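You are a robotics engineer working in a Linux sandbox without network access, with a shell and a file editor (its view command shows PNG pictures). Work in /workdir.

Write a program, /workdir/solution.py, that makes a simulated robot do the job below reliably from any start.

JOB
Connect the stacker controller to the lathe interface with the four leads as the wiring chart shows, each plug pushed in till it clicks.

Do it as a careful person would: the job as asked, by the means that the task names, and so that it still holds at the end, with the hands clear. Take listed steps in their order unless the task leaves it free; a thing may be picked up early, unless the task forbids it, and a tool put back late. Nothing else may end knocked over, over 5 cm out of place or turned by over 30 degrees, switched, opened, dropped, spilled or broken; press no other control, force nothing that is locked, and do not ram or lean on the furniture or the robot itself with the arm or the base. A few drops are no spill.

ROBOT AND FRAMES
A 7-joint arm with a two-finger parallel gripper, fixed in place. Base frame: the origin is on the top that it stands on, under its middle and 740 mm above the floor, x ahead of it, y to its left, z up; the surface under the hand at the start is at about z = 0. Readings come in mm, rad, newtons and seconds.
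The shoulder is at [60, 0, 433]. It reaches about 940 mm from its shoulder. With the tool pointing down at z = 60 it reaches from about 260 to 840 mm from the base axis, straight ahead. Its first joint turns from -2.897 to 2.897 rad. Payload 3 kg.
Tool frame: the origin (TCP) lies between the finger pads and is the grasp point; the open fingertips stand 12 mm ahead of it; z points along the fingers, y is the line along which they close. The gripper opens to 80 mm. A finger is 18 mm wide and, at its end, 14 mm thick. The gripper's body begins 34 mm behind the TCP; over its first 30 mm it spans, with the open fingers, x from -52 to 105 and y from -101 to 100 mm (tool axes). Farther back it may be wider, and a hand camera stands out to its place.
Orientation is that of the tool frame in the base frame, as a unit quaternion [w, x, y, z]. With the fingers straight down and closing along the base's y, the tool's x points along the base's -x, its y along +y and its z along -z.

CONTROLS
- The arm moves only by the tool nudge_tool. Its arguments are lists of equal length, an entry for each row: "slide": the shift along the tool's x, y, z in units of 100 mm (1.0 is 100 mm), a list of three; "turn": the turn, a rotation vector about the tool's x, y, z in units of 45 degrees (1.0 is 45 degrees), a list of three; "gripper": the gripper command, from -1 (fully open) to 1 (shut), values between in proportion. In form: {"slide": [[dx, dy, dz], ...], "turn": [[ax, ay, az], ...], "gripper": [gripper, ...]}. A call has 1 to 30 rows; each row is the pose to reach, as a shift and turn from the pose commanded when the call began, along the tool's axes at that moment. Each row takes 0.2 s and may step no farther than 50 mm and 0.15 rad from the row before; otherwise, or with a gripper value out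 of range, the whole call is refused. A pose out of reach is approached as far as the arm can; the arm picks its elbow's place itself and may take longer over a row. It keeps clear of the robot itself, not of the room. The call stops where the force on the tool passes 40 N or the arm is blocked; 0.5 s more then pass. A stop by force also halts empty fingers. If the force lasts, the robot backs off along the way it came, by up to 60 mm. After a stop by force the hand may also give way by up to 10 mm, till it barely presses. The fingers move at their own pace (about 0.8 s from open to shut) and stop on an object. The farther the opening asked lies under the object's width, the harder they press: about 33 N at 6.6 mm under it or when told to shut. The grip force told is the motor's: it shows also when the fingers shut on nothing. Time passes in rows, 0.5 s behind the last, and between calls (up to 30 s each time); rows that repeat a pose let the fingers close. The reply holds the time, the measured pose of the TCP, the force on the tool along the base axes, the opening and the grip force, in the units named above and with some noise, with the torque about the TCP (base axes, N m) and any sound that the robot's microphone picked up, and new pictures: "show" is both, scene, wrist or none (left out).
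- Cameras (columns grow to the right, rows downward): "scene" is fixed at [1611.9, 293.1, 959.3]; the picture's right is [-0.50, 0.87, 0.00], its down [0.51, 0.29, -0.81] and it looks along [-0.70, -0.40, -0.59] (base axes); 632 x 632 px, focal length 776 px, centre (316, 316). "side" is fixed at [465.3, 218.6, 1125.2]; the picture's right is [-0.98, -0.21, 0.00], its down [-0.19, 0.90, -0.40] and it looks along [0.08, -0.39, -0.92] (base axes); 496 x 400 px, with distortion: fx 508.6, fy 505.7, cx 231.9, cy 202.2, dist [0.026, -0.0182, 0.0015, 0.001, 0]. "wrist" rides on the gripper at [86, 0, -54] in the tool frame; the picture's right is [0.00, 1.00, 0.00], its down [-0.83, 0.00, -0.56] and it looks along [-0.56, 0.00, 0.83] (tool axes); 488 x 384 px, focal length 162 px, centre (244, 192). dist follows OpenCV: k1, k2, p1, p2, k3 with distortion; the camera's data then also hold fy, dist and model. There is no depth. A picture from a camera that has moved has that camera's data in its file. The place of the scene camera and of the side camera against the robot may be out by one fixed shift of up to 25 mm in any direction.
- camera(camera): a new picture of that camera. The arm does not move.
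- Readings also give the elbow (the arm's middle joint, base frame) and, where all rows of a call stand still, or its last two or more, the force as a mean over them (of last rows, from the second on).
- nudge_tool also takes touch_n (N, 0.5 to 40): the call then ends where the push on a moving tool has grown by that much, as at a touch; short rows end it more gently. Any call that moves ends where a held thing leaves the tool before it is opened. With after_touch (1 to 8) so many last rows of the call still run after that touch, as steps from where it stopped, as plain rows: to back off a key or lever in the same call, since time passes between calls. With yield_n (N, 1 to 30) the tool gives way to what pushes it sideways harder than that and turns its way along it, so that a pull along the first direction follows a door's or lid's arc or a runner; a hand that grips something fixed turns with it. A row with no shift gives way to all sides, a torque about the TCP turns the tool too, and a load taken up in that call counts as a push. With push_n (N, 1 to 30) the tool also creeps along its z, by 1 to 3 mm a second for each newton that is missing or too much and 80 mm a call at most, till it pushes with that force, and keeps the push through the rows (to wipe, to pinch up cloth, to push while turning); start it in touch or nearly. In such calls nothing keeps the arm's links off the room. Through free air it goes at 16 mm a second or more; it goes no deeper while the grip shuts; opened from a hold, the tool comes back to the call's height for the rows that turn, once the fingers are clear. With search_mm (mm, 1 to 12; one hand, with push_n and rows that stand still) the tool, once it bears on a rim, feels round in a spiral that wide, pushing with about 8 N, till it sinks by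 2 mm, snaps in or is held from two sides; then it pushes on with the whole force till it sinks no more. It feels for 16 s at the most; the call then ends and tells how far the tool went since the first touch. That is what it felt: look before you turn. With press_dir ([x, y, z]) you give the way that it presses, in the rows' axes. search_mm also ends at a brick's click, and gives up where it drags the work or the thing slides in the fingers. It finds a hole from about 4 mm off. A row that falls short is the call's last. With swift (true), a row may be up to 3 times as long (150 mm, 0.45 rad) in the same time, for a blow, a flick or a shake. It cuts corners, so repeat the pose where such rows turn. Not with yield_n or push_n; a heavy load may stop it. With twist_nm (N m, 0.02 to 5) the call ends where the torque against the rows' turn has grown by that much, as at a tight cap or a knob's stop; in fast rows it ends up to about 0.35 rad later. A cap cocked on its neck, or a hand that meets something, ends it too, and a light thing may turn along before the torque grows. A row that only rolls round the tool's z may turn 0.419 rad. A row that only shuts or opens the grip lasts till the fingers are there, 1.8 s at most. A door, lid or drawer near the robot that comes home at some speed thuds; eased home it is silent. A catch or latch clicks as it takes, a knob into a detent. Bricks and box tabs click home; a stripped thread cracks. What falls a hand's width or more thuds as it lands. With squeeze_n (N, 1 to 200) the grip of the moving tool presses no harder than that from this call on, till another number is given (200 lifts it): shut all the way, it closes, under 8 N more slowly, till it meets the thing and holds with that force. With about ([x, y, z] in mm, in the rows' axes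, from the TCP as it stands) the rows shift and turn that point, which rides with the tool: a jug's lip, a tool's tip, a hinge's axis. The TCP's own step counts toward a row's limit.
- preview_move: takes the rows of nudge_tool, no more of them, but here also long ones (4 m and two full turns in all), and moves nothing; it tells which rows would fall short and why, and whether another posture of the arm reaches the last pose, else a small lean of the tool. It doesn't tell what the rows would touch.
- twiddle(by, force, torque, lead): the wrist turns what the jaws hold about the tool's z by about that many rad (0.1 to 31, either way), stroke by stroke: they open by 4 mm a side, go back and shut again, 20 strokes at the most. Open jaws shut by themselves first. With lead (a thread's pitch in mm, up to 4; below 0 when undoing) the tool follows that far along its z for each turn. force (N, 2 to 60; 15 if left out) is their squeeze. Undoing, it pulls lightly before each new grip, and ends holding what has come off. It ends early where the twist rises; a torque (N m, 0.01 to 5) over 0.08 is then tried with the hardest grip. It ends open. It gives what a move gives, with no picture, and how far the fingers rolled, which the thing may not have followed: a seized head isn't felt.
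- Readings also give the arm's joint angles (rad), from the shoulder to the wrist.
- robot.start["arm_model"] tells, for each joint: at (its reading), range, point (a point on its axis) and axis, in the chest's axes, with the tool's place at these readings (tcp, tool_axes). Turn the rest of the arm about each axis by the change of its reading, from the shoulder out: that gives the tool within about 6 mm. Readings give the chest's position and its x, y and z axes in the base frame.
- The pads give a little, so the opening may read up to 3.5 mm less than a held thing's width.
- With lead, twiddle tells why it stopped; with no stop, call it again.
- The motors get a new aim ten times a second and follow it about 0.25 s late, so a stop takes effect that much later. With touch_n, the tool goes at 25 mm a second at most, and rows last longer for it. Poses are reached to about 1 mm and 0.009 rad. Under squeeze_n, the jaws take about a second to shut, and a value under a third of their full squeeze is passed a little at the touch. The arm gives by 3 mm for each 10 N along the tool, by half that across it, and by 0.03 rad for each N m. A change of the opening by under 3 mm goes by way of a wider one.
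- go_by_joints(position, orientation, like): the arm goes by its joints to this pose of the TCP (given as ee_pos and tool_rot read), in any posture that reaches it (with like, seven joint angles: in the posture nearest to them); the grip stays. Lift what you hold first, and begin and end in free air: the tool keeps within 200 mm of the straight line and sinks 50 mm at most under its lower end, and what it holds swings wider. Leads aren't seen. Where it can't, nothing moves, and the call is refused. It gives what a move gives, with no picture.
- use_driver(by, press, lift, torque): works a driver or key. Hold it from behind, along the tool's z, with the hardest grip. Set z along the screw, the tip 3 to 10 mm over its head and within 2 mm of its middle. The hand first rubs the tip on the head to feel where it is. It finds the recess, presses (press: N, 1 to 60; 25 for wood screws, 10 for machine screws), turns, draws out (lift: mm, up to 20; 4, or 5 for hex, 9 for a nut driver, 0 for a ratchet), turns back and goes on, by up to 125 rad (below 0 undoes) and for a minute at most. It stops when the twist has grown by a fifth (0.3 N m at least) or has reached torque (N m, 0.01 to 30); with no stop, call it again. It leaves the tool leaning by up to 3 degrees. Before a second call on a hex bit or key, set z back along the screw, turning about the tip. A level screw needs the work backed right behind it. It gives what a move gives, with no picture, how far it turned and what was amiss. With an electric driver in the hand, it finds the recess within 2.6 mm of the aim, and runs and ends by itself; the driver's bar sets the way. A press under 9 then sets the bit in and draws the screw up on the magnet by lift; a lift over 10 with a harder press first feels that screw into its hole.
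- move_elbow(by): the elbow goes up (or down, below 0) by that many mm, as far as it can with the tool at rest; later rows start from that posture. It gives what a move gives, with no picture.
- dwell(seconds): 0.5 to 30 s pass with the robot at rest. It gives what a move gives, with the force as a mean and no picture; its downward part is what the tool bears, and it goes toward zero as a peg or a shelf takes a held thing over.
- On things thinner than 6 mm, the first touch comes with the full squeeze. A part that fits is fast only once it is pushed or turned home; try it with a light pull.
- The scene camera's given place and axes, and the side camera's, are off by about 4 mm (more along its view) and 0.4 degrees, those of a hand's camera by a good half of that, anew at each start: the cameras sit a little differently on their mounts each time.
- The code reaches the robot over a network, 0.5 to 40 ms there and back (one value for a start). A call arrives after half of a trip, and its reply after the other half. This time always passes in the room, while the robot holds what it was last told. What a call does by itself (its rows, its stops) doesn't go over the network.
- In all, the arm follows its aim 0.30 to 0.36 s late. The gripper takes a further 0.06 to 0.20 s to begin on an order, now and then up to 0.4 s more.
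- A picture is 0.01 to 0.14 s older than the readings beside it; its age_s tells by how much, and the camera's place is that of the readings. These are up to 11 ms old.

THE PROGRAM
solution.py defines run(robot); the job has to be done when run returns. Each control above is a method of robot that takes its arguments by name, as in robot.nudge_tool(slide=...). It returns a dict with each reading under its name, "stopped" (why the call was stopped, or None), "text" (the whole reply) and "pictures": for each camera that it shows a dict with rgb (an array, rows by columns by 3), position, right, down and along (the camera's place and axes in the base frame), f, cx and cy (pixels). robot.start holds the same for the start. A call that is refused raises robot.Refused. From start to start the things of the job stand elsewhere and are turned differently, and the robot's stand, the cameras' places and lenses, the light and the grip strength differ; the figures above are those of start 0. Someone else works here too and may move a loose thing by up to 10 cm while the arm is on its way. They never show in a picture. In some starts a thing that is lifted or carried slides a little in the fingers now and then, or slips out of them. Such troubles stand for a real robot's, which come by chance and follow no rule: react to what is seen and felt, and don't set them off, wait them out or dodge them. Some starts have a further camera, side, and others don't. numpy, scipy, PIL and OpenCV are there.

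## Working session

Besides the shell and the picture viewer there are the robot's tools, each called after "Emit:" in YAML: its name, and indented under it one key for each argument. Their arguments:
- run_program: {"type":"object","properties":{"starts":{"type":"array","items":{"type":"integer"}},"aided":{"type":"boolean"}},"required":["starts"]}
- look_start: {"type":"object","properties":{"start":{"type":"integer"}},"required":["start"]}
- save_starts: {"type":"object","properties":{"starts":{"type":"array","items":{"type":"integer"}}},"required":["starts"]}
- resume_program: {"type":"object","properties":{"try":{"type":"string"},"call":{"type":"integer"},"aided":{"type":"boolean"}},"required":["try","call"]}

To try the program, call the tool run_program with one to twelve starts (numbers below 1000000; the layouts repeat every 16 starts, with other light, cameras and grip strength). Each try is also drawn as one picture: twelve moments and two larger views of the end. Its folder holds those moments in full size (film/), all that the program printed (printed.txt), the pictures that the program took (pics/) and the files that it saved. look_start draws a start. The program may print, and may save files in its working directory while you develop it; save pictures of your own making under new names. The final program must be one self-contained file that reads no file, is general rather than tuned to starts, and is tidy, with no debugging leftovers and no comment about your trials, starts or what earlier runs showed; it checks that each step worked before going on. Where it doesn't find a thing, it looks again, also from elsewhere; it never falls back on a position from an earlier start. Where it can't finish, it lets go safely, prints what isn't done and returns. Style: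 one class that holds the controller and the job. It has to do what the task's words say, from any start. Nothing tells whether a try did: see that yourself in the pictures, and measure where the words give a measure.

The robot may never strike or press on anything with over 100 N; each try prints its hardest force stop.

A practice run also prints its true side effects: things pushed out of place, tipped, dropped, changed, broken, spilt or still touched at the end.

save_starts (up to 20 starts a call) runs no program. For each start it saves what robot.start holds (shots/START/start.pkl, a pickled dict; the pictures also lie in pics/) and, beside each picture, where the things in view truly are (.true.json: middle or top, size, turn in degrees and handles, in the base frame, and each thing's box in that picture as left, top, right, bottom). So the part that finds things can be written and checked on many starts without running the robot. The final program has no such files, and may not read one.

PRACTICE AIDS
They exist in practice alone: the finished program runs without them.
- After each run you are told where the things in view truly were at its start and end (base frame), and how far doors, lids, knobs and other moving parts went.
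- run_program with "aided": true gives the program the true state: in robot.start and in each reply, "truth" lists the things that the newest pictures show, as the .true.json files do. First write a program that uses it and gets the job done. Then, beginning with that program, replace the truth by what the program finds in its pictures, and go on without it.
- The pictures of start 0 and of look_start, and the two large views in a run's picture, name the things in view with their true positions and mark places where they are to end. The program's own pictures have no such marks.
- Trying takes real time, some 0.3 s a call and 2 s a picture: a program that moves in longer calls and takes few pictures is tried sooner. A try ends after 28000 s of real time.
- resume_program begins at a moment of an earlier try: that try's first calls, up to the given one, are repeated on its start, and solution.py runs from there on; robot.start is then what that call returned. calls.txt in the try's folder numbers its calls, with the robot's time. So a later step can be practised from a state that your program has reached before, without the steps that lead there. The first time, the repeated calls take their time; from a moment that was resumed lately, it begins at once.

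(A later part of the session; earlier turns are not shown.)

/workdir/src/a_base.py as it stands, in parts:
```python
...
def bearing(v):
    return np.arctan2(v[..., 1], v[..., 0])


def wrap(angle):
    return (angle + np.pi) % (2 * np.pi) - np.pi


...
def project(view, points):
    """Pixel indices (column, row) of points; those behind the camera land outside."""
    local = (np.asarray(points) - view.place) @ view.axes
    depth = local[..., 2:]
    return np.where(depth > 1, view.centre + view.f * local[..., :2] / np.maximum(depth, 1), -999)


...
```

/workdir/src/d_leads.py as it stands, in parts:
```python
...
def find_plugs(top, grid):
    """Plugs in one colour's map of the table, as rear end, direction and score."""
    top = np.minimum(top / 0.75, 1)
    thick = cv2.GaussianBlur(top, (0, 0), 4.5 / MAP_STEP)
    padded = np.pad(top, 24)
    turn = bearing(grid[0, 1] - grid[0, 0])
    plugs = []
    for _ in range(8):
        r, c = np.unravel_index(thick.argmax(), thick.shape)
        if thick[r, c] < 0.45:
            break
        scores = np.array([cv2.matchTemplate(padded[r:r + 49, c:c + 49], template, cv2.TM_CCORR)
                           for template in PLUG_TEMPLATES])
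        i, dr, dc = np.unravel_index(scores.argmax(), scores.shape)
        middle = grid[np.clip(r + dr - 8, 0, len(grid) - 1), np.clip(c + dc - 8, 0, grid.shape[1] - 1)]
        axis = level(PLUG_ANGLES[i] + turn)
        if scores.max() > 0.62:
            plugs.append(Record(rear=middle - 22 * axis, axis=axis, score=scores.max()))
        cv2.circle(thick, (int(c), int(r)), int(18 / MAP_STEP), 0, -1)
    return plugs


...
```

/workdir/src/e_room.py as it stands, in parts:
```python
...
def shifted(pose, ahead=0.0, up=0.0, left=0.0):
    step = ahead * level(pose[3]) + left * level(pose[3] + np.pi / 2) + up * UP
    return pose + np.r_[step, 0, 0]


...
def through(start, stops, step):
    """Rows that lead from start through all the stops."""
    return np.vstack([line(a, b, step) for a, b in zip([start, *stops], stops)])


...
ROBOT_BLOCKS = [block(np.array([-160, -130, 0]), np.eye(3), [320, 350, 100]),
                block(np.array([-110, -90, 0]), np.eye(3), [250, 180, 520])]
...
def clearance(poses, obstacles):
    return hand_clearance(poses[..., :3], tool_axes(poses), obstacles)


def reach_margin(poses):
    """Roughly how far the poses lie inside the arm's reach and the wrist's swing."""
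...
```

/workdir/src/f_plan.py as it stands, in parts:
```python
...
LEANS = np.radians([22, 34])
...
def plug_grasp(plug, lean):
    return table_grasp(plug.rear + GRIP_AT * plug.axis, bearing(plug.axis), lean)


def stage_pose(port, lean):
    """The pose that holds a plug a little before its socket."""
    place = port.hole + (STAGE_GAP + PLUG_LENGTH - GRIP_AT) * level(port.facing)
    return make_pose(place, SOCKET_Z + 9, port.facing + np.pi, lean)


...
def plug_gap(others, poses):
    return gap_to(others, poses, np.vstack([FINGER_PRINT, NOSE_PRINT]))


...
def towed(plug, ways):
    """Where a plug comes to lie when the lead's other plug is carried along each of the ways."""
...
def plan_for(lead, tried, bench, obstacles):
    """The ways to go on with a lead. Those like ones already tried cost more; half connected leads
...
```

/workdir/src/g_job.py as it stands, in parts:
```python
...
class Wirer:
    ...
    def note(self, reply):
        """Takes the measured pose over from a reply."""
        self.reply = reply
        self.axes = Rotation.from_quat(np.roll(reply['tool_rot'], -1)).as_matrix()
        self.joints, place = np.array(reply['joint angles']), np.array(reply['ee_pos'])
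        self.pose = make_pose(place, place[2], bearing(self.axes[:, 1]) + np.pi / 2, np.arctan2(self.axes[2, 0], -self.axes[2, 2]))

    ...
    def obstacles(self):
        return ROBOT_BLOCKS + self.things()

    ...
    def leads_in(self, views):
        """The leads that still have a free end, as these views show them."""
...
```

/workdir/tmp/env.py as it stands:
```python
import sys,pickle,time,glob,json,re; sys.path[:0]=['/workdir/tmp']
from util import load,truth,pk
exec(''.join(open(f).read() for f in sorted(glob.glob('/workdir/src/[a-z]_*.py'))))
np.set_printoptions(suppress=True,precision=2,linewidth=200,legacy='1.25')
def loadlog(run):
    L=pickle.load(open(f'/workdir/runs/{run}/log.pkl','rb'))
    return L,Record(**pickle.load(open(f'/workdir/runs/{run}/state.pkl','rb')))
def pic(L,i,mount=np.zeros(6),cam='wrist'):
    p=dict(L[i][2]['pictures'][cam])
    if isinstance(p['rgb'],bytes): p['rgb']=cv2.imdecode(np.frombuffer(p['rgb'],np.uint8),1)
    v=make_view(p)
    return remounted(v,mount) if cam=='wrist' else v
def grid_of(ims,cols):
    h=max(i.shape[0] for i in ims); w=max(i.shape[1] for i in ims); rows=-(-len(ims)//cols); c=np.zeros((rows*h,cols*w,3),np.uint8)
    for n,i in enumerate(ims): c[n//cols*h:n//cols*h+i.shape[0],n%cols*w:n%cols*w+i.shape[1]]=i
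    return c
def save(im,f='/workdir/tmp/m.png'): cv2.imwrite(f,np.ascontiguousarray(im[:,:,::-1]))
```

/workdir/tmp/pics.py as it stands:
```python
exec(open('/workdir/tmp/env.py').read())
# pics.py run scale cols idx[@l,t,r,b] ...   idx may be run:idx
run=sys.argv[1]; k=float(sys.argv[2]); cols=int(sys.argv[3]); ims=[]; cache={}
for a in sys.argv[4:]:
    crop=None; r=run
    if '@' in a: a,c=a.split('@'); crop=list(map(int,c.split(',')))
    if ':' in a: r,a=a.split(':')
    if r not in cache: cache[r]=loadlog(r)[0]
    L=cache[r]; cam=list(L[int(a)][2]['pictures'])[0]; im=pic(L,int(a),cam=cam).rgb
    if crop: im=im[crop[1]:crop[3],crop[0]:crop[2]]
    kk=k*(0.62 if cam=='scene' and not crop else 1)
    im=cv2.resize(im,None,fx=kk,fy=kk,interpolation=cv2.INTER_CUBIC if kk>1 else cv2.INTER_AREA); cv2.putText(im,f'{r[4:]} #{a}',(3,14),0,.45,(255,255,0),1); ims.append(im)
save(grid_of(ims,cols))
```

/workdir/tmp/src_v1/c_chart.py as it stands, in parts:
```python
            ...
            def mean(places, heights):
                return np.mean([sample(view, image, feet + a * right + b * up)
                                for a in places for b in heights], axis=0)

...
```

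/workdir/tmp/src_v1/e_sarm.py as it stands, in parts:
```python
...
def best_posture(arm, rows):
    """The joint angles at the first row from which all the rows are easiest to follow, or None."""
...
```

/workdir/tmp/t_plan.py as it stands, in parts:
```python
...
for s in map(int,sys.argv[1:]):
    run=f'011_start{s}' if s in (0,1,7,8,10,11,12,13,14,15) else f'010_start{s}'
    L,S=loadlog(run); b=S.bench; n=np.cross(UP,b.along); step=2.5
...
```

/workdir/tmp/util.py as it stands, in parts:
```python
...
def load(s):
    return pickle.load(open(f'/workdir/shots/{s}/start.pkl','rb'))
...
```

Emit:
run_program:
  starts: [0,1,5,9]

```text
start 0: the program ran to its end; ended at 689 s after 340 calls; force stops 0; side effects: none; picture: runs/014_start0/film.png
truly, at the start (base frame, mm): yellow lead middle [552.0, -181.0, 3.0]; yellow plug middle [830.0, -125.0, 7.0], turned -86.0 degrees; yellow plug middle [271.0, -225.0, 7.0], turned -80.0 degrees; blue lead middle [540.0, -150.0, 5.0]; blue plug middle [818.0, -208.0, 7.0], turned -95.0 degrees; blue plug middle [260.0, -97.0, 7.0], turned -96.0 degrees; red lead middle [399.0, -288.0, 3.0]; red plug middle [682.0, -309.0, 7.0], turned -93.0 degrees; red plug middle [115.0, -266.0, 7.0], turned -93.0 degrees; green lead middle [432.0, -138.0, 3.0]; green plug middle [712.0, -127.0, 7.0], turned -95.0 degrees; green plug middle [151.0, -136.0, 7.0], turned -101.0 degrees
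truly, at the end (base frame, mm): yellow lead middle [499.0, -205.0, 29.0]; yellow plug middle [660.0, -335.0, 50.0], turned -64.0 degrees; yellow plug middle [340.0, -335.0, 50.0], turned -154.0 degrees; blue lead middle [423.0, -223.0, 21.0]; blue plug middle [610.0, -335.0, 50.0], turned -145.0 degrees; blue plug middle [240.0, -335.0, 50.0], turned -176.0 degrees; red lead middle [481.0, -188.0, 23.0]; red plug middle [559.0, -334.0, 49.0], turned 4.0 degrees; red plug middle [391.0, -334.0, 49.0], turned -4.0 degrees; green lead middle [455.0, -151.0, 16.0]; green plug middle [714.0, -127.0, 7.0], turned -110.0 degrees; green plug middle [290.0, -335.0, 50.0], turned 180.0 degrees
Trying again: the red plug has slid too far in the fingers.
Trying again: the blue plug does not sit right in the fingers.
Trying again: the blue plug does not sit right in the fingers.
Trying again: the blue plug has slid too far in the fingers.
Trying again: the blue plug does not sit right in the fingers.
Trying again: the green plug does not sit right in the fingers.
7 [None, None, None, None, None, None, None, None]
real 510 calls 340

start 1: the program ran to its end; ended at 446 s after 249 calls; force stops 0; side effects: none; picture: runs/014_start1/film.png
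truly, at the start (base frame, mm): yellow lead middle [337.0, 304.0, 3.0]; yellow plug middle [364.0, 586.0, 7.0], turned -4.0 degrees; yellow plug middle [311.0, 23.0, 7.0], turned 0.0 degrees; blue lead middle [197.0, 308.0, 4.0]; blue plug middle [164.0, 556.0, 7.0], turned 153.0 degrees; blue plug middle [266.0, 53.0, 7.0], turned -10.0 degrees; red lead middle [300.0, 409.0, 4.0]; red plug middle [268.0, 690.0, 7.0], turned 8.0 degrees; red plug middle [339.0, 128.0, 7.0], turned -2.0 degrees; green lead middle [202.0, 327.0, 3.0]; green plug middle [202.0, 611.0, 7.0], turned 0.0 degrees; green plug middle [192.0, 44.0, 7.0], turned -1.0 degrees
truly, at the end (base frame, mm): yellow lead middle [257.0, 451.0, 19.0]; yellow plug middle [385.0, 610.0, 50.0], turned -90.0 degrees; yellow plug middle [385.0, 290.0, 50.0], turned -126.0 degrees; blue lead middle [249.0, 368.0, 17.0]; blue plug middle [385.0, 560.0, 50.0], turned 90.0 degrees; blue plug middle [259.0, 96.0, 7.0], turned 16.0 degrees; red lead middle [263.0, 557.0, 29.0]; red plug middle [385.0, 510.0, 50.0], turned 89.0 degrees; red plug middle [333.0, 402.0, 7.0], turned -155.0 degrees; green lead middle [211.0, 341.0, 4.0]; green plug middle [206.0, 623.0, 8.0], turned 40.0 degrees; green plug middle [208.0, 58.0, 7.0], turned -12.0 degrees
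Trying again: the arm was stopped: the arm was blocked (arm near the robot's body); the commanded pose is now the measured one.
Trying again: the blue plug does not sit right in the fingers.
Trying again: none of the free plugs can be got hold of.
Trying again: none of the free plugs can be got hold of.
Trying again: none of the free plugs can be got hold of.
Trying again: none of the free plugs can be got hold of.
Trying again: none of the free plugs can be got hold of.
Trying again: none of the free plugs can be got hold of.
Trying again: none of the free plugs can be got hold of.
Trying again: none of the free plugs can be got hold of.
Trying again: none of the free plugs can be got hold of.
4 [None, None, None, None, None, None, None, None]
real 289 calls 249

start 5: the program ran to its end; ended at 620 s after 309 calls; force stops 1, the hardest at 40 N; side effects: none; picture: runs/014_start5/film.png
truly, at the start (base frame, mm): yellow lead middle [350.0, -206.0, 3.0]; yellow plug middle [634.0, -190.0, 7.0], turned -86.0 degrees; yellow plug middle [66.0, -221.0, 7.0], turned -85.0 degrees; blue lead middle [572.0, -9.0, 3.0]; blue plug middle [855.0, 20.0, 7.0], turned -83.0 degrees; blue plug middle [289.0, -39.0, 7.0], turned -83.0 degrees; red lead middle [552.0, -238.0, 3.0]; red plug middle [836.0, -234.0, 7.0], turned -88.0 degrees; red plug middle [267.0, -242.0, 7.0], turned -88.0 degrees; green lead middle [554.0, -109.0, 3.0]; green plug middle [837.0, -82.0, 7.0], turned -83.0 degrees; green plug middle [270.0, -137.0, 7.0], turned -83.0 degrees
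truly, at the end (base frame, mm): yellow lead middle [349.0, -196.0, 3.0]; yellow plug middle [634.0, -189.0, 7.0], turned -91.0 degrees; yellow plug middle [66.0, -221.0, 7.0], turned -84.0 degrees; blue lead middle [561.0, -62.0, 13.0]; blue plug middle [610.0, -285.0, 50.0], turned -58.0 degrees; blue plug middle [338.0, 21.0, 7.0], turned -87.0 degrees; red lead middle [480.0, -140.0, 23.0]; red plug middle [560.0, -285.0, 50.0], turned -126.0 degrees; red plug middle [390.0, -285.0, 50.0], turned -111.0 degrees; green lead middle [398.0, -145.0, 24.0]; green plug middle [510.0, -285.0, 50.0], turned 86.0 degrees; green plug middle [290.0, -285.0, 50.0], turned 56.0 degrees
Trying again: the green plug does not sit right in the fingers.
5 [None, None, None, None, None, None, None, None]
real 387 calls 309

start 9: the program ran to its end; ended at 646 s after 324 calls; force stops 0; side effects: none; picture: runs/014_start9/film.png
truly, at the start (base frame, mm): yellow lead middle [470.0, -247.0, 4.0]; yellow plug middle [749.0, -295.0, 7.0], turned -91.0 degrees; yellow plug middle [191.0, -207.0, 7.0], turned -88.0 degrees; blue lead middle [492.0, -106.0, 3.0]; blue plug middle [776.0, -95.0, 7.0], turned -87.0 degrees; blue plug middle [207.0, -116.0, 7.0], turned -87.0 degrees; red lead middle [500.0, -201.0, 4.0]; red plug middle [782.0, -183.0, 7.0], turned -81.0 degrees; red plug middle [233.0, -152.0, 7.0], turned 179.0 degrees; green lead middle [371.0, -249.0, 5.0]; green plug middle [643.0, -176.0, 8.0], turned -155.0 degrees; green plug middle [89.0, -260.0, 7.0], turned -94.0 degrees
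truly, at the end (base frame, mm): yellow lead middle [458.0, -208.0, 23.0]; yellow plug middle [610.0, -335.0, 50.0], turned -47.0 degrees; yellow plug middle [290.0, -335.0, 50.0], turned 179.0 degrees; blue lead middle [540.0, -94.0, 14.0]; blue plug middle [560.0, -335.0, 50.0], turned -32.0 degrees; blue plug middle [345.0, 48.0, 7.0], turned -102.0 degrees; red lead middle [490.0, -161.0, 7.0]; red plug middle [770.0, -175.0, 7.0], turned -79.0 degrees; red plug middle [210.0, -130.0, 7.0], turned 93.0 degrees; green lead middle [377.0, -209.0, 20.0]; green plug middle [460.0, -335.0, 50.0], turned -180.0 degrees; green plug middle [241.0, -333.0, 51.0], turned -152.0 degrees
Trying again: the fingers did not get hold of the green lead.
5 [None, None, None, None, None, None, None, None]
real 442 calls 324
```

```bash
cd /workdir && sed -i 's/rear=middle - 22 \* axis/rear=middle - 20 * axis/' src/d_leads.py && python3 tmp/maps.py 014_start0 014_start1:0:10; grep -h "HELD\|fit_plug None" runs/014_start0/log.txt | cut -c1-80
```

```text
  HELD tip [31.71, 0.41, -8.48] rear [-21.26, -1.34, -8.68]
  HELD tip [31.74, 0.71, -8.97] rear [-21.25, -0.43, -9.52]
= fit_plug None (0.1s)
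= fit_plug None (0.1s)
  HELD tip [31.06, 0.45, -8.46] rear [-21.9, -1.81, -8.35]
= fit_plug None (0.2s)
  HELD tip [33.67, 0.29, -8.88] rear [-19.33, -0.16, -8.91]
  HELD tip [33.62, 0.2, -8.9] rear [-19.38, -0.0, -8.74]
  HELD tip [32.13, 0.34, -8.99] rear [-20.87, -0.34, -8.35]
  HELD tip [32.07, 0.6, -7.71] rear [-20.92, -0.58, -7.86]
= fit_plug None (0.2s)
  HELD tip [32.89, 0.16, -8.36] rear [-20.1, -0.42, -7.94]
  HELD tip [33.1, 0.11, -8.25] rear [-19.89, -0.81, -8.02]
```

View /workdir/tmp/m.png

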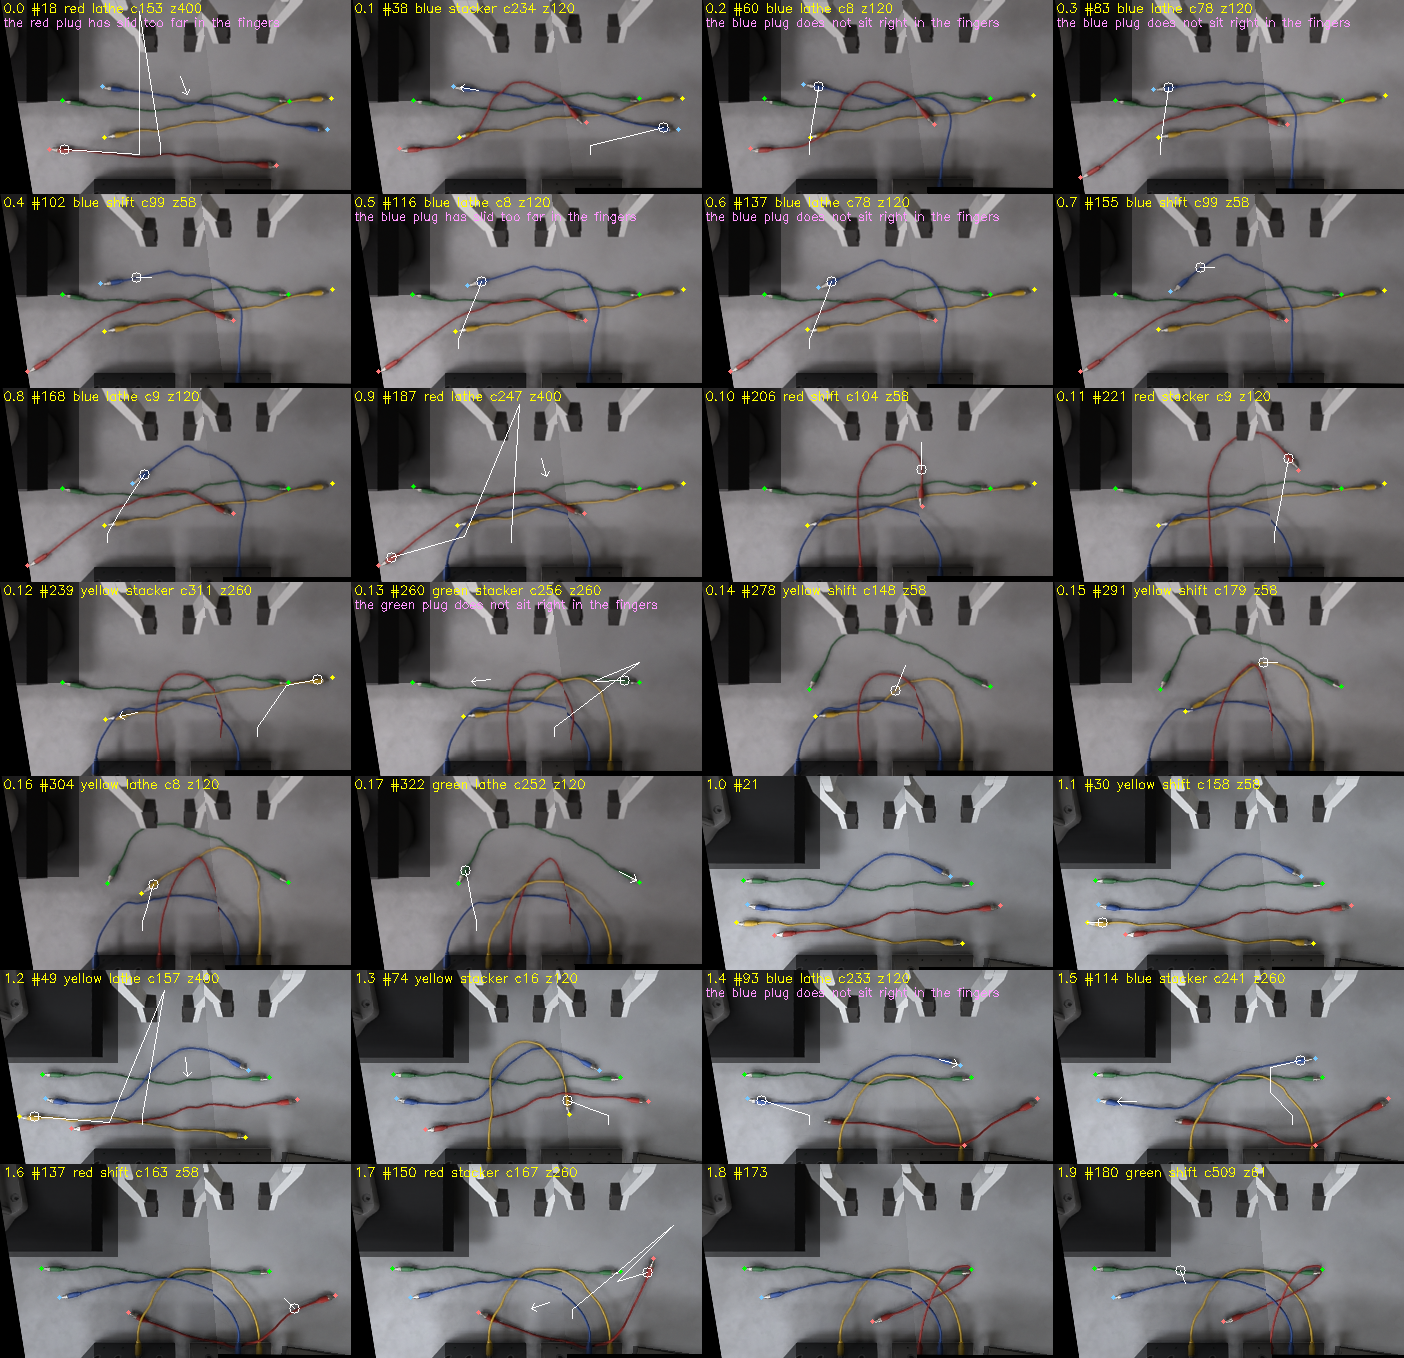

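```bash
cd /workdir && a=""; for r in 0 1 5; do for i in $(grep -B2 "plan the .* \(does not sit\|has slid\)" runs/014_start$r/log.txt | grep -o "camera pic [0-9]*" | awk '{print $3}'); do a="$a 014_start$r:$i@194,160,294,280"; done; done; for i in $(grep -B3 "plan the .* has slid" runs/014_start0/log.txt | grep -o "camera pic [0-9]*" | awk '{print $3}'); do a="$a 014_start0:$i@194,160,294,280"; done; echo $a; python3 tmp/pics.py 014_start0 2.7 5 $a; sed -n '/@ PLAN 3 /,/> see_leads/p' runs/014_start0/log.txt | cut -c1-150; grep -h -B3 "blocked\|force on the tool" runs/014_start[15]/log.txt | cut -c1-230
```

```text
014_start0:74@194,160,294,280 014_start0:94@194,160,294,280 014_start0:147@194,160,294,280 014_start0:270@194,160,294,280 014_start1:105@194,160,294,280 014_start5:105@194,160,294,280 014_start0:29@194,160,294,280 014_start0:127@194,160,294,280
@ PLAN 3 blue stacker cost 234 [ 814.  -207.1   15.5  352.5   22. ] top 120
> take
   #44 camera pic 44
= fit_plug {rear=[ 792.3 -204.     7. ] axis=<-8.1,0.0>} (0.3s)
   #45 nudge 4  t 106.4 [811.7, -206.8, 31.7] F [-0.6, -0.1, -0.3] w 23.8 j [-0.8  1.4  0.7  1.2 -1.1  0.5 -2.8]  
   #46 nudge 2  t 107.5 [811.7, -206.6, 32.6] F [0.2, 0.2, -0.1] w 23.8 j [-0.8  1.4  0.7  1.2 -1.1  0.5 -2.7]  
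   #47 nudge 7 {'touch_n': 3} t 109.5 [813.0, -206.6, 16.3] F [0.1, -0.4, 0.8] w 23.8 j [-0.7  1.5  0.7  1.1 -1.1  0.5 -2.8]  
   #48 nudge 3  t 111.2 [813.0, -206.6, 16.3] F [-0.2, 0.2, -0.7] w 12.7 j [-0.7  1.5  0.7  1.1 -1.1  0.5 -2.8]  
   #49 nudge 21  t 116.0 [610.0, -281.6, 57.6] F [-0.3, -0.1, -0.8] w 12.7 j [-0.8  0.9  0.3  1.8 -1.3  0.6 -1. ]  
   #50 camera pic 50
= fit_plug {rear=[ 609.7 -260.4   48.1] axis=<-88.9,0.6>} (0.1s)
  HELD tip [31.74, 0.71, -8.97] rear [-21.25, -0.43, -9.52]
> enter
   #51 nudge 5  t 117.8 [609.4, -313.0, 60.0] F [1.0, 0.1, 0.4] w 12.7 j [-0.8  0.9  0.3  1.8 -1.2  0.6 -1.1]  
   #52 nudge 2  t 118.8 [611.1, -313.5, 59.3] F [-0.3, -0.2, -0.1] w 12.7 j [-0.8  0.9  0.3  1.8 -1.2  0.6 -1.1]  
   #53 nudge 2  t 119.8 [610.2, -314.1, 59.3] F [-0.2, -1.0, -0.9] w 12.7 j [-0.8  0.9  0.3  1.8 -1.2  0.6 -1.1]  
   #54 nudge 7  t 121.9 [610.2, -321.3, 59.8] F [0.1, 3.5, 1.6] w 12.7 j [-0.8  0.9  0.3  1.8 -1.2  0.6 -1.1]  
= depth_in 3.55 (0.0s)
= depth_in 3.55 (0.0s)
> push_home
= depth_in 3.55 (0.0s)
= push_force 3.32 (0.0s)
   #55 nudge 10  t 124.5 [610.1, -329.5, 59.8] F [-5.4, 16.5, 6.6] w 12.7 j [-0.8  0.9  0.3  1.8 -1.2  0.6 -1.1] snap 
= push_force 16.36 (0.0s)
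   #56 nudge 6  t 126.3 [610.3, -329.4, 59.7] F [-0.5, 4.8, 3.3] w 12.7 j [-0.8  0.9  0.3  1.8 -1.2  0.6 -1.1]  
   #57 nudge 3  t 128.2 [610.3, -329.4, 59.7] F [-0.2, -0.2, -0.7] w 23.9 j [-0.8  0.9  0.3  1.8 -1.2  0.6 -1.1]  
   #58 nudge 5  t 129.8 [609.9, -324.2, 99.0] F [0.0, 0.2, -0.1] w 23.9 j [-0.9  0.8  0.4  1.8 -1.2  0.6 -1.2]  
> see_leads
   #23 camera pic 23
= see_leads [{colour=red ends=[{rear=[272.2 664.3   7. ] axis=<97.5,0.0> seen=True}, {rear=[338.2 153.9   7. ] axis=<-82.5,0.0> seen=True}]}, {colour=yellow ends=[{rear=[362.4 558.3   7. ] axis=<82.5,0.0> seen=True}, {rear=[311.  
   #24 nudge 1  t 56.4 [109.4, 363.8, 215.0] F [-0.3, 0.7, -0.2] w 24.4 j [ 1.9 -0.  -0.4  2.8 -1.   0.6 -0.7]  
   #25 go_by 0 {'like': [0.7, -0.0, -0.6, 3.0, -1.1, 0.4, -0.4]} t 59.1 [317.2, 59.0, 163.8] F [0.4, 0.4, -0.4] w 24.4 j [ 1.2 -0.  -0.9  3.  -1.1  0.4 -0.4]  the arm was blocked (arm near the robot's body); the commanded pose is
--
   #188 nudge 7 {'touch_n': 3} t 364.3 [202.0, 246.1, 15.7] F [0.4, -0.8, 0.8] w 23.9 j [ 1.5  0.7 -0.2  2.5  0.2  0.5 -0.3]  
   #189 nudge 3  t 366.0 [202.0, 246.1, 15.7] F [0.2, -0.1, 0.3] w 3.1 j [ 1.4  0.7 -0.2  2.5  0.2  0.5 -0.3]  
   #190 nudge 9  t 368.5 [234.6, 263.5, 31.7] F [-0.6, -1.1, -0.1] w 2.8 j [ 1.6  0.7 -0.4  2.5 -0.1  0.5 -0.4]  
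   #191 nudge 4 {'touch_n': 3} t 370.1 [234.2, 263.5, 19.7] F [0.2, -1.7, 2.5] w 2.8 j [ 1.6  0.7 -0.4  2.5 -0.1  0.5 -0.4]  stopped in row 4: the force on the tool changed by as much as was aske
--
   #48 nudge 7 {'touch_n': 3} t 102.0 [494.7, -66.2, 12.7] F [0.5, -0.4, -0.7] w 24.1 j [-0.3  0.8  0.   2.3 -0.8  0.  -0.5]  
   #49 nudge 3  t 103.6 [494.6, -66.2, 12.7] F [0.1, -0.6, -0.4] w 3.2 j [-0.3  0.8  0.   2.3 -0.8  0.  -0.5]  
   #50 nudge 7  t 105.7 [511.4, -29.3, 28.0] F [0.1, 0.1, 0.7] w 3.2 j [-0.3  0.7  0.1  2.3 -0.8  0.1 -0.5]  
   #51 nudge 4 {'touch_n': 3} t 107.3 [510.8, -30.1, 17.0] F [-0.3, -1.8, 1.3] w 3.2 j [-0.3  0.8  0.1  2.3 -0.8  0.1 -0.5]  stopped in row 4: the force on the tool changed by as much as was aske
--
> take
   #185 camera pic 185
   #186 nudge 4  t 364.4 [354.3, -1.1, 29.9] F [0.3, -0.4, 0.2] w 23.8 j [ 0.1  0.7 -0.2  2.8 -0.3 -0.4 -0. ]  
   #187 nudge 7 {'touch_n': 3} t 366.6 [353.4, -0.7, 12.4] F [0.2, 0.3, -0.4] w 23.8 j [ 0.1  0.8 -0.2  2.8 -0.3 -0.4 -0. ]  stopped in row 7: the force on the tool changed by as much as was aske
   #188 nudge 3  t 367.5 [353.3, -0.9, 12.4] F [-1.3, -1.1, 6.5] w 5.4 j [ 0.1  0.8 -0.2  2.8 -0.3 -0.4 -0. ]  stopped in row 1: the force on the tool passed its limit at 40 N (the 
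   #189 nudge 7  t 369.6 [394.4, -1.6, 29.3] F [-0.2, 0.3, 0.9] w 0.1 j [ 0.1  0.7 -0.1  2.7 -0.3 -0.3 -0. ]  
   #190 nudge 4 {'touch_n': 3} t 371.1 [394.4, -2.9, 17.1] F [0.4, 0.3, 0.4] w 0.1 j [ 0.1  0.7 -0.1  2.7 -0.3 -0.3 -0. ]  stopped in row 4: the force on the tool changed by as much as was aske
```

View /workdir/tmp/m.png

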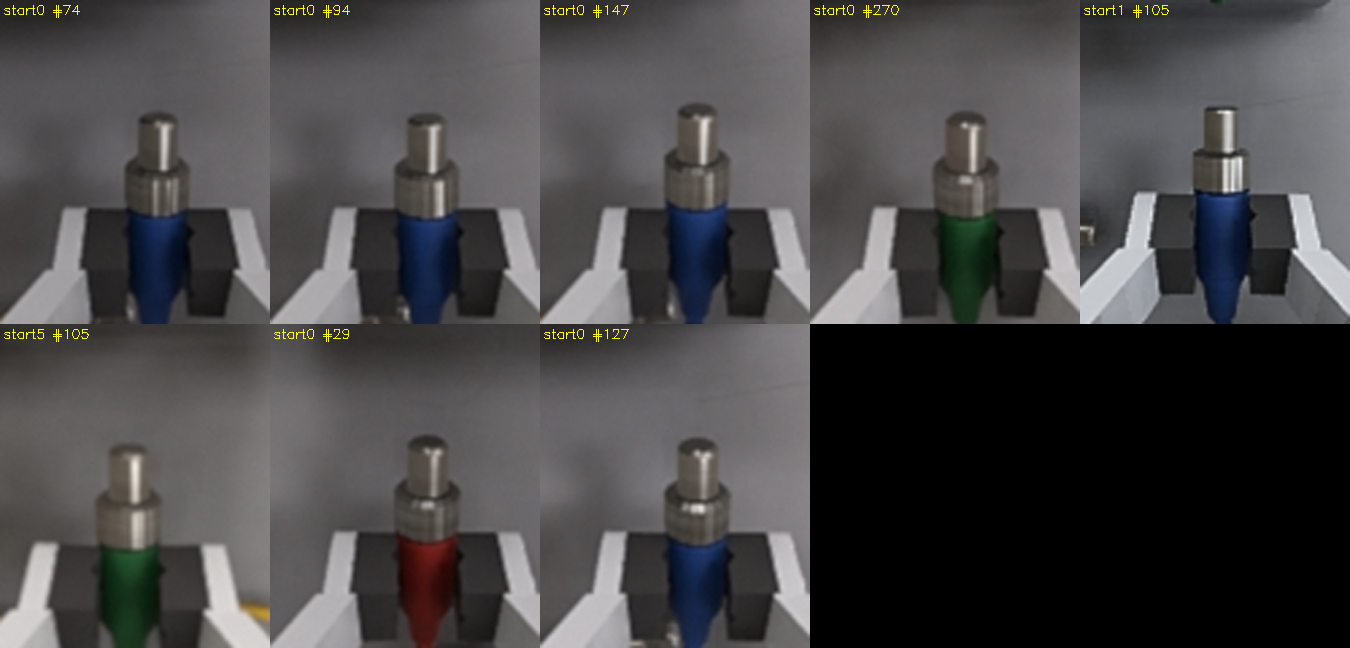

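```bash
cd /workdir && python3 tmp/maps.py 014_start5 014_start9:0:18; cat > tmp/why.py <<'E'
exec(open('/workdir/tmp/env.py').read())
# why.py run look_index : replays the planning of one step
def state(run,k):
    L,S=loadlog(run); EV=pickle.load(open(f'/workdir/runs/{run}/ev.pkl','rb'))
    w=Wirer.__new__(Wirer); w.__dict__.update(vars(S))
    i=[i for i,e in enumerate(EV) if e.kind=='look'][k]
    for p in w.ports: p.seated=any(e.kind==p.side and e.colour==p.colour and not e.err for e in EV[:i] if e.kind!='look')
    w.note([x[2] for x in L[:EV[i].pics[-1]] if 'ee_pos' in x[2]][-1])
    return w,[pic(L,j,S.mount) for j in EV[i].pics]
if __name__=='__main__':
    w,views=state(sys.argv[1],int(sys.argv[2])); b=w.bench; obs=w.obstacles()
    uv=lambda p:(round((p[:3]-b.middle)@b.along),round((p[:3]-b.middle)@b.out))
    for l in w.leads_in(views):
        print(l.colour,[(uv(e.rear),round(np.degrees(wrap(bearing(e.axis)-bearing(b.along)))),e.seen,len(e.cable),[round(float(f)) for g in [plug_grasp(e,x) for x in LEANS] for f in (clearance(g,obs),reach_margin(g),plug_gap(l.others,g))]) for e in l.ends])
        for p in sorted(plan_for(l,[],b,obs),key=lambda p:p.cost)[:int(sys.argv[3]) if len(sys.argv)>3 else 4]:
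            above=shifted(p.grasp,up=40); q=best_posture(w.arm,through(above,[above,p.grasp,*p.stops],40))
            print('   ','C' if p.port else 'S',round(p.cost),uv(p.grasp),'lean',round(np.degrees(p.grasp[4])),'->',uv(p.stops[2]),round(p.stops[:,2].max()),None if q is None else q.round(1))
E
python3 tmp/why.py 014_start1 10
```

```text
red [((27, 78), -157, True, 11, [-22, 210, 57, -19, 179, 57])]
green [((198, 197), -7, True, 27, [42, 77, -3, 43, 77, -3]), ((-319, 187), 165, True, 27, [-48, 32, 28, -46, 59, 28])]
blue [((-283, 147), -165, True, 26, [-12, 56, 8, -18, 76, 8])]
```

View /workdir/tmp/m.png

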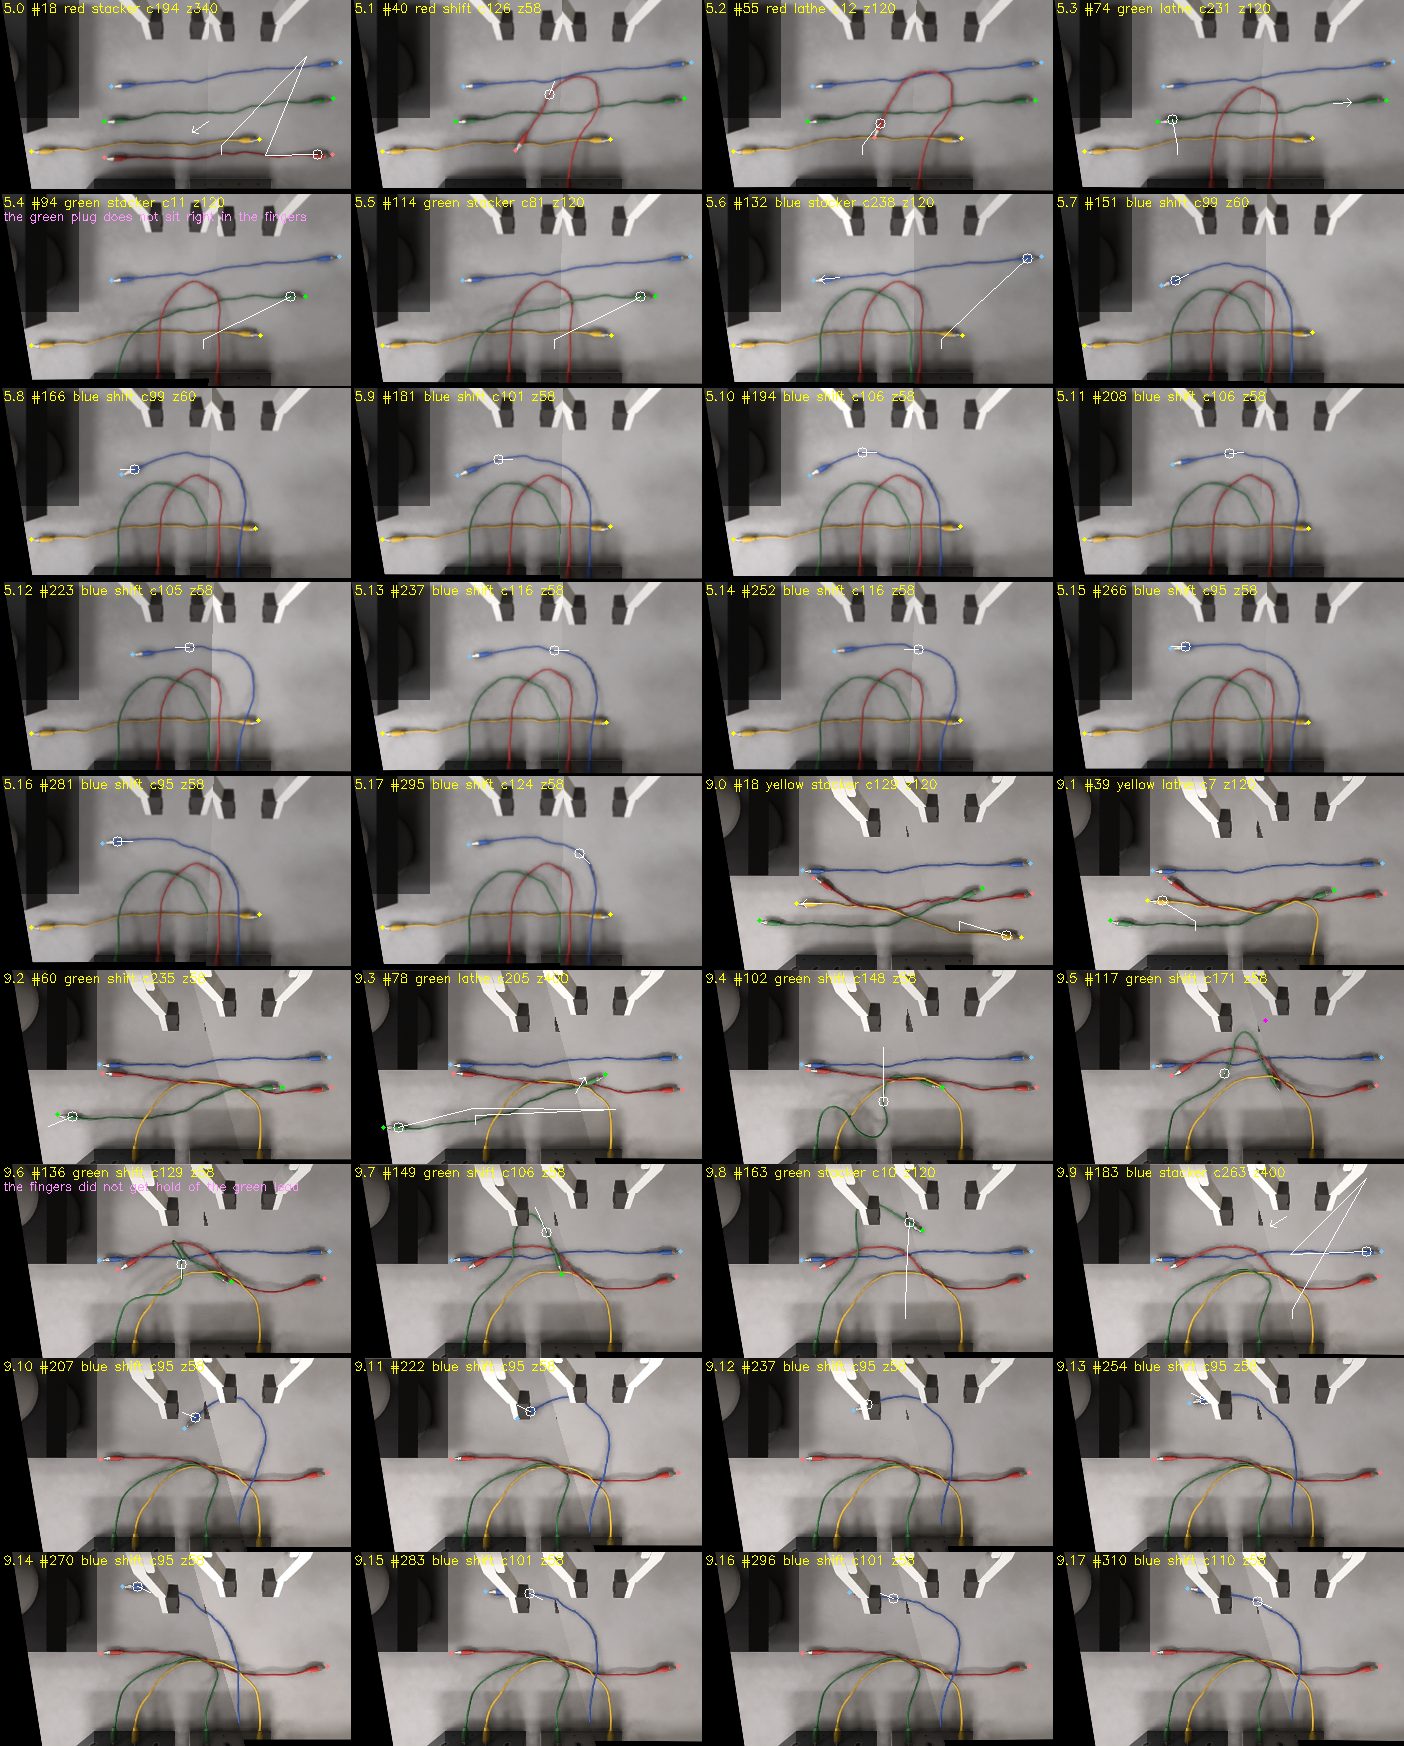

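```bash
cd /workdir && python3 tmp/why.py 014_start5 9 3;  python3 tmp/why.py 014_start9 11 3; python3 - <<'E'
import sys; sys.argv=['x']; __name__='x'
exec(open('/workdir/tmp/why.py').read())
print(np.round(state('014_start5',9)[0].arm.limits,2))
for run,k in (('014_start5',9),('014_start9',11)):
    w,v=state(run,k); port=[p for p in w.ports if p.colour=='blue' and p.side=='lathe'][0]
    for lean in LEANS:
        st=stage_pose(port,lean); over=shifted(st,ahead=-25,up=60)
        print(run,st,'reach',reach_margin(st),reach_margin(over),'clear',clearance(st,w.obstacles()),clearance(over,w.obstacles()),best_posture(w.arm,through(over,[over,st,shifted(st,ahead=50)],20)))
E
```

```text
yellow [((-362, 82), -173, True, 27, [-16, 47, 57, -18, 60, 57]), ((156, 112), 0, True, 27, [-2, 33, -2, -4, 33, -2])]
    S 325 (15, 113) lean 0 -> (93, 191) 58 [-0.9  0.7  0.3  2.4 -1.   0.2  0.5]
    S 325 (15, 113) lean 0 -> (93, 191) 58 [-0.9  0.7  0.3  2.4 -1.   0.2 -2.7]
    S 331 (-4, 118) lean 22 -> (74, 196) 60 [-0.8  0.7  0.3  2.3 -0.5  0.7  0.1]
blue [((-155, 277), -158, True, 26, [40, 77, 49, 57, 114, 49])]
    S 99 (-174, 270) lean 22 -> (-134, 270) 60 [-0.6  0.5  0.3  2.8 -1.3  0.4  0.5]
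    S 99 (-117, 293) lean 0 -> (-77, 293) 58 [-0.7  0.6  0.3  2.6 -2.1  0.2  1.3]
    S 99 (-117, 293) lean 0 -> (-77, 293) 58 [-0.7  0.6  0.3  2.6 -2.1  0.2 -1.8]
red [((349, 172), 7, True, 27, [94, 23, 57, 76, 23, 57]), ((-170, 222), -173, True, 27, [-5, 56, 57, 9, 87, 57])]
    C 253 (-189, 220) lean 34 -> (-112, 143) 120 [-1.   0.6  0.3  2.8 -1.2  0.6  0.4]
    C 256 (369, 175) lean 22 -> (330, 233) 260 [-0.5  1.1  0.3  1.6 -0.3  0.2 -3.4]
    C 259 (-189, 220) lean 34 -> (-102, 211) 260 [-1.   0.6  0.3  2.8 -1.2  0.6  0.4]
blue [((10, 360), -150, True, 26, [157, 168, 57, 173, 208, 57])]
    S 95 (-7, 350) lean 0 -> (-44, 365) 58 [-0.6  0.6  0.3  2.5 -1.7  0.2  0.8]
    S 99 (-7, 350) lean 22 -> (-44, 365) 60 [-0.4  0.6  0.3  2.5 -0.8  0.5  0.2]
    S 99 (46, 381) lean 0 -> (6, 381) 58 [-0.5  0.7  0.3  2.5 -1.4  0.2  0.8]
[[-2.86 -1.73 -2.86  0.1  -2.86 -0.58 -3.65]
 [ 2.86  1.73  2.86  3.04  2.86  3.12  2.08]]
014_start5 [ 240.38 -233.01   59.      4.71    0.38] reach 43.61185778441046 -12.978963089966328 clear 14.934136999968304 45.7759256938366 [-1.24  0.25  0.3   2.84 -2.28  0.39 -0.26]
014_start5 [ 240.38 -233.01   59.      4.71    0.59] reach 43.45047783580961 -14.387652503257698 clear 14.527849313083049 36.12263498142397 [-0.06  0.3  -0.6   2.86 -2.35  0.44  0.17]
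014_start9 [ 189.97 -282.5    59.      4.71    0.38] reach 53.79457351888675 -6.029054718041721 clear 14.939753067070605 19.005250958797433 [-1.51  0.27  0.3   2.79 -2.5   0.34 -0.32]
014_start9 [ 189.97 -282.5    59.      4.71    0.59] reach 56.766482988226414 -5.0210070262155 clear 1.4108867618186025 -4.623874175801689 [-1.38  0.25  0.3   2.88 -2.56  0.61 -0.13]
```

```bash
cd /workdir && cat > tmp/t_tow.py <<'E'
exec(open('/workdir/tmp/env.py').read())
D=[]
for run in sorted(glob.glob('/workdir/runs/01[4-9]_*')+glob.glob('/workdir/runs/02*')):
    try: EV=pickle.load(open(run+'/ev.pkl','rb'))
    except: continue
    for i,e in enumerate(EV[:-1]):
        if e.kind in('look','shift') or e.other is None or e.err or EV[i+1].kind!='look': continue
        a=[x for x in EV[i-1].ends if x[0]==e.colour and np.allclose(x[1],e.other)][0]; b=[x for x in EV[i+1].ends if x[0]==e.colour and x[3]]
        if b and a[3]: D.append((run[-12:],Record(rear=a[1],axis=a[2]),through(e.grasp,e.stops,30)[None],Record(rear=b[0][1],axis=b[0][2]),e.stops[:,2].max()))
def show():
    for r,a,ways,b,z in D:
        p=towed(a,ways)
        if z>200 or np.linalg.norm(b.rear-a.rear)>15: print(r,'z%.0f'%z,'pred moved %.0f got %.0f miss %.0f angle %.0f'%(np.linalg.norm(p.rear[0]-a.rear),np.linalg.norm(b.rear-a.rear),np.linalg.norm(p.rear[0]-b.rear),np.degrees(wrap(bearing(p.axis[0])-bearing(b.axis)))))
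if len(sys.argv)>1: show()
res=[]
for st in (0,35,70):
  for extra in (0,20,40,60):
    for sag in (0,.05,.1,.15):
        STIFF_PART=st
        def leash(z): return np.maximum(np.sqrt(np.maximum((540+extra-st)**2-z**2,0))-sag*z,20)
        res.append((round(np.mean([np.linalg.norm(towed(a,w).rear[0]-b.rear) for _,a,w,b,z in D]),1),st,extra,sag))
print(len(D),sorted(res)[:6])
E
python3 tmp/t_tow.py 1
cat > tmp/t_stand.py <<'E'
exec(open('/workdir/tmp/env.py').read())
ims=[]
for s in range(16):
    run=f'011_start{s}' if s not in (2,3,4,5,6) else f'010_start{s}'
    L,S=loadlog(run); v=pic(L,0,cam='scene'); c=project(v,np.array([0,0,60.])); im=v.rgb.copy()
    im=cv2.resize(im,None,fx=2,fy=2,interpolation=cv2.INTER_CUBIC)
    B=ROBOT_BLOCKS[0]
    for z in (100,):
        q=np.array([[-160,-130,z],[160,-130,z],[160,220,z],[-160,220,z]],float); cv2.polylines(im,[(2*project(v,q)).astype(int)],True,(255,255,0),1)
    im=np.pad(im,((400,400),(400,400),(0,0))); x,y=(2*c+400).astype(int); im=im[y-110:y+150,x-190:x+160].copy(); cv2.putText(im,str(s),(3,14),0,.5,(255,0,0),2); ims.append(im)
save(grid_of(ims,4))
E
python3 tmp/t_stand.py
```

```text
s/014_start0 z400 pred moved 145 got 61 miss 110 angle 15
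s/014_start0 z260 pred moved 31 got 23 miss 8 angle 6
s/014_start1 z400 pred moved 236 got 113 miss 130 angle -2
s/014_start1 z260 pred moved 45 got 40 miss 12 angle -15
s/014_start1 z260 pred moved 151 got 122 miss 38 angle -4
s/014_start5 z340 pred moved 248 got 153 miss 97 angle -25
s/014_start5 z120 pred moved 88 got 78 miss 10 angle 4
s/014_start9 z400 pred moved 40 got 43 miss 37 angle 73
s/014_start9 z400 pred moved 336 got 248 miss 94 angle -14
12 [(23.8, 70, 20, 0), (25.3, 70, 20, 0.05), (25.7, 70, 40, 0.1), (25.8, 70, 40, 0.05), (25.9, 70, 0, 0), (26.5, 70, 60, 0.15)]
```

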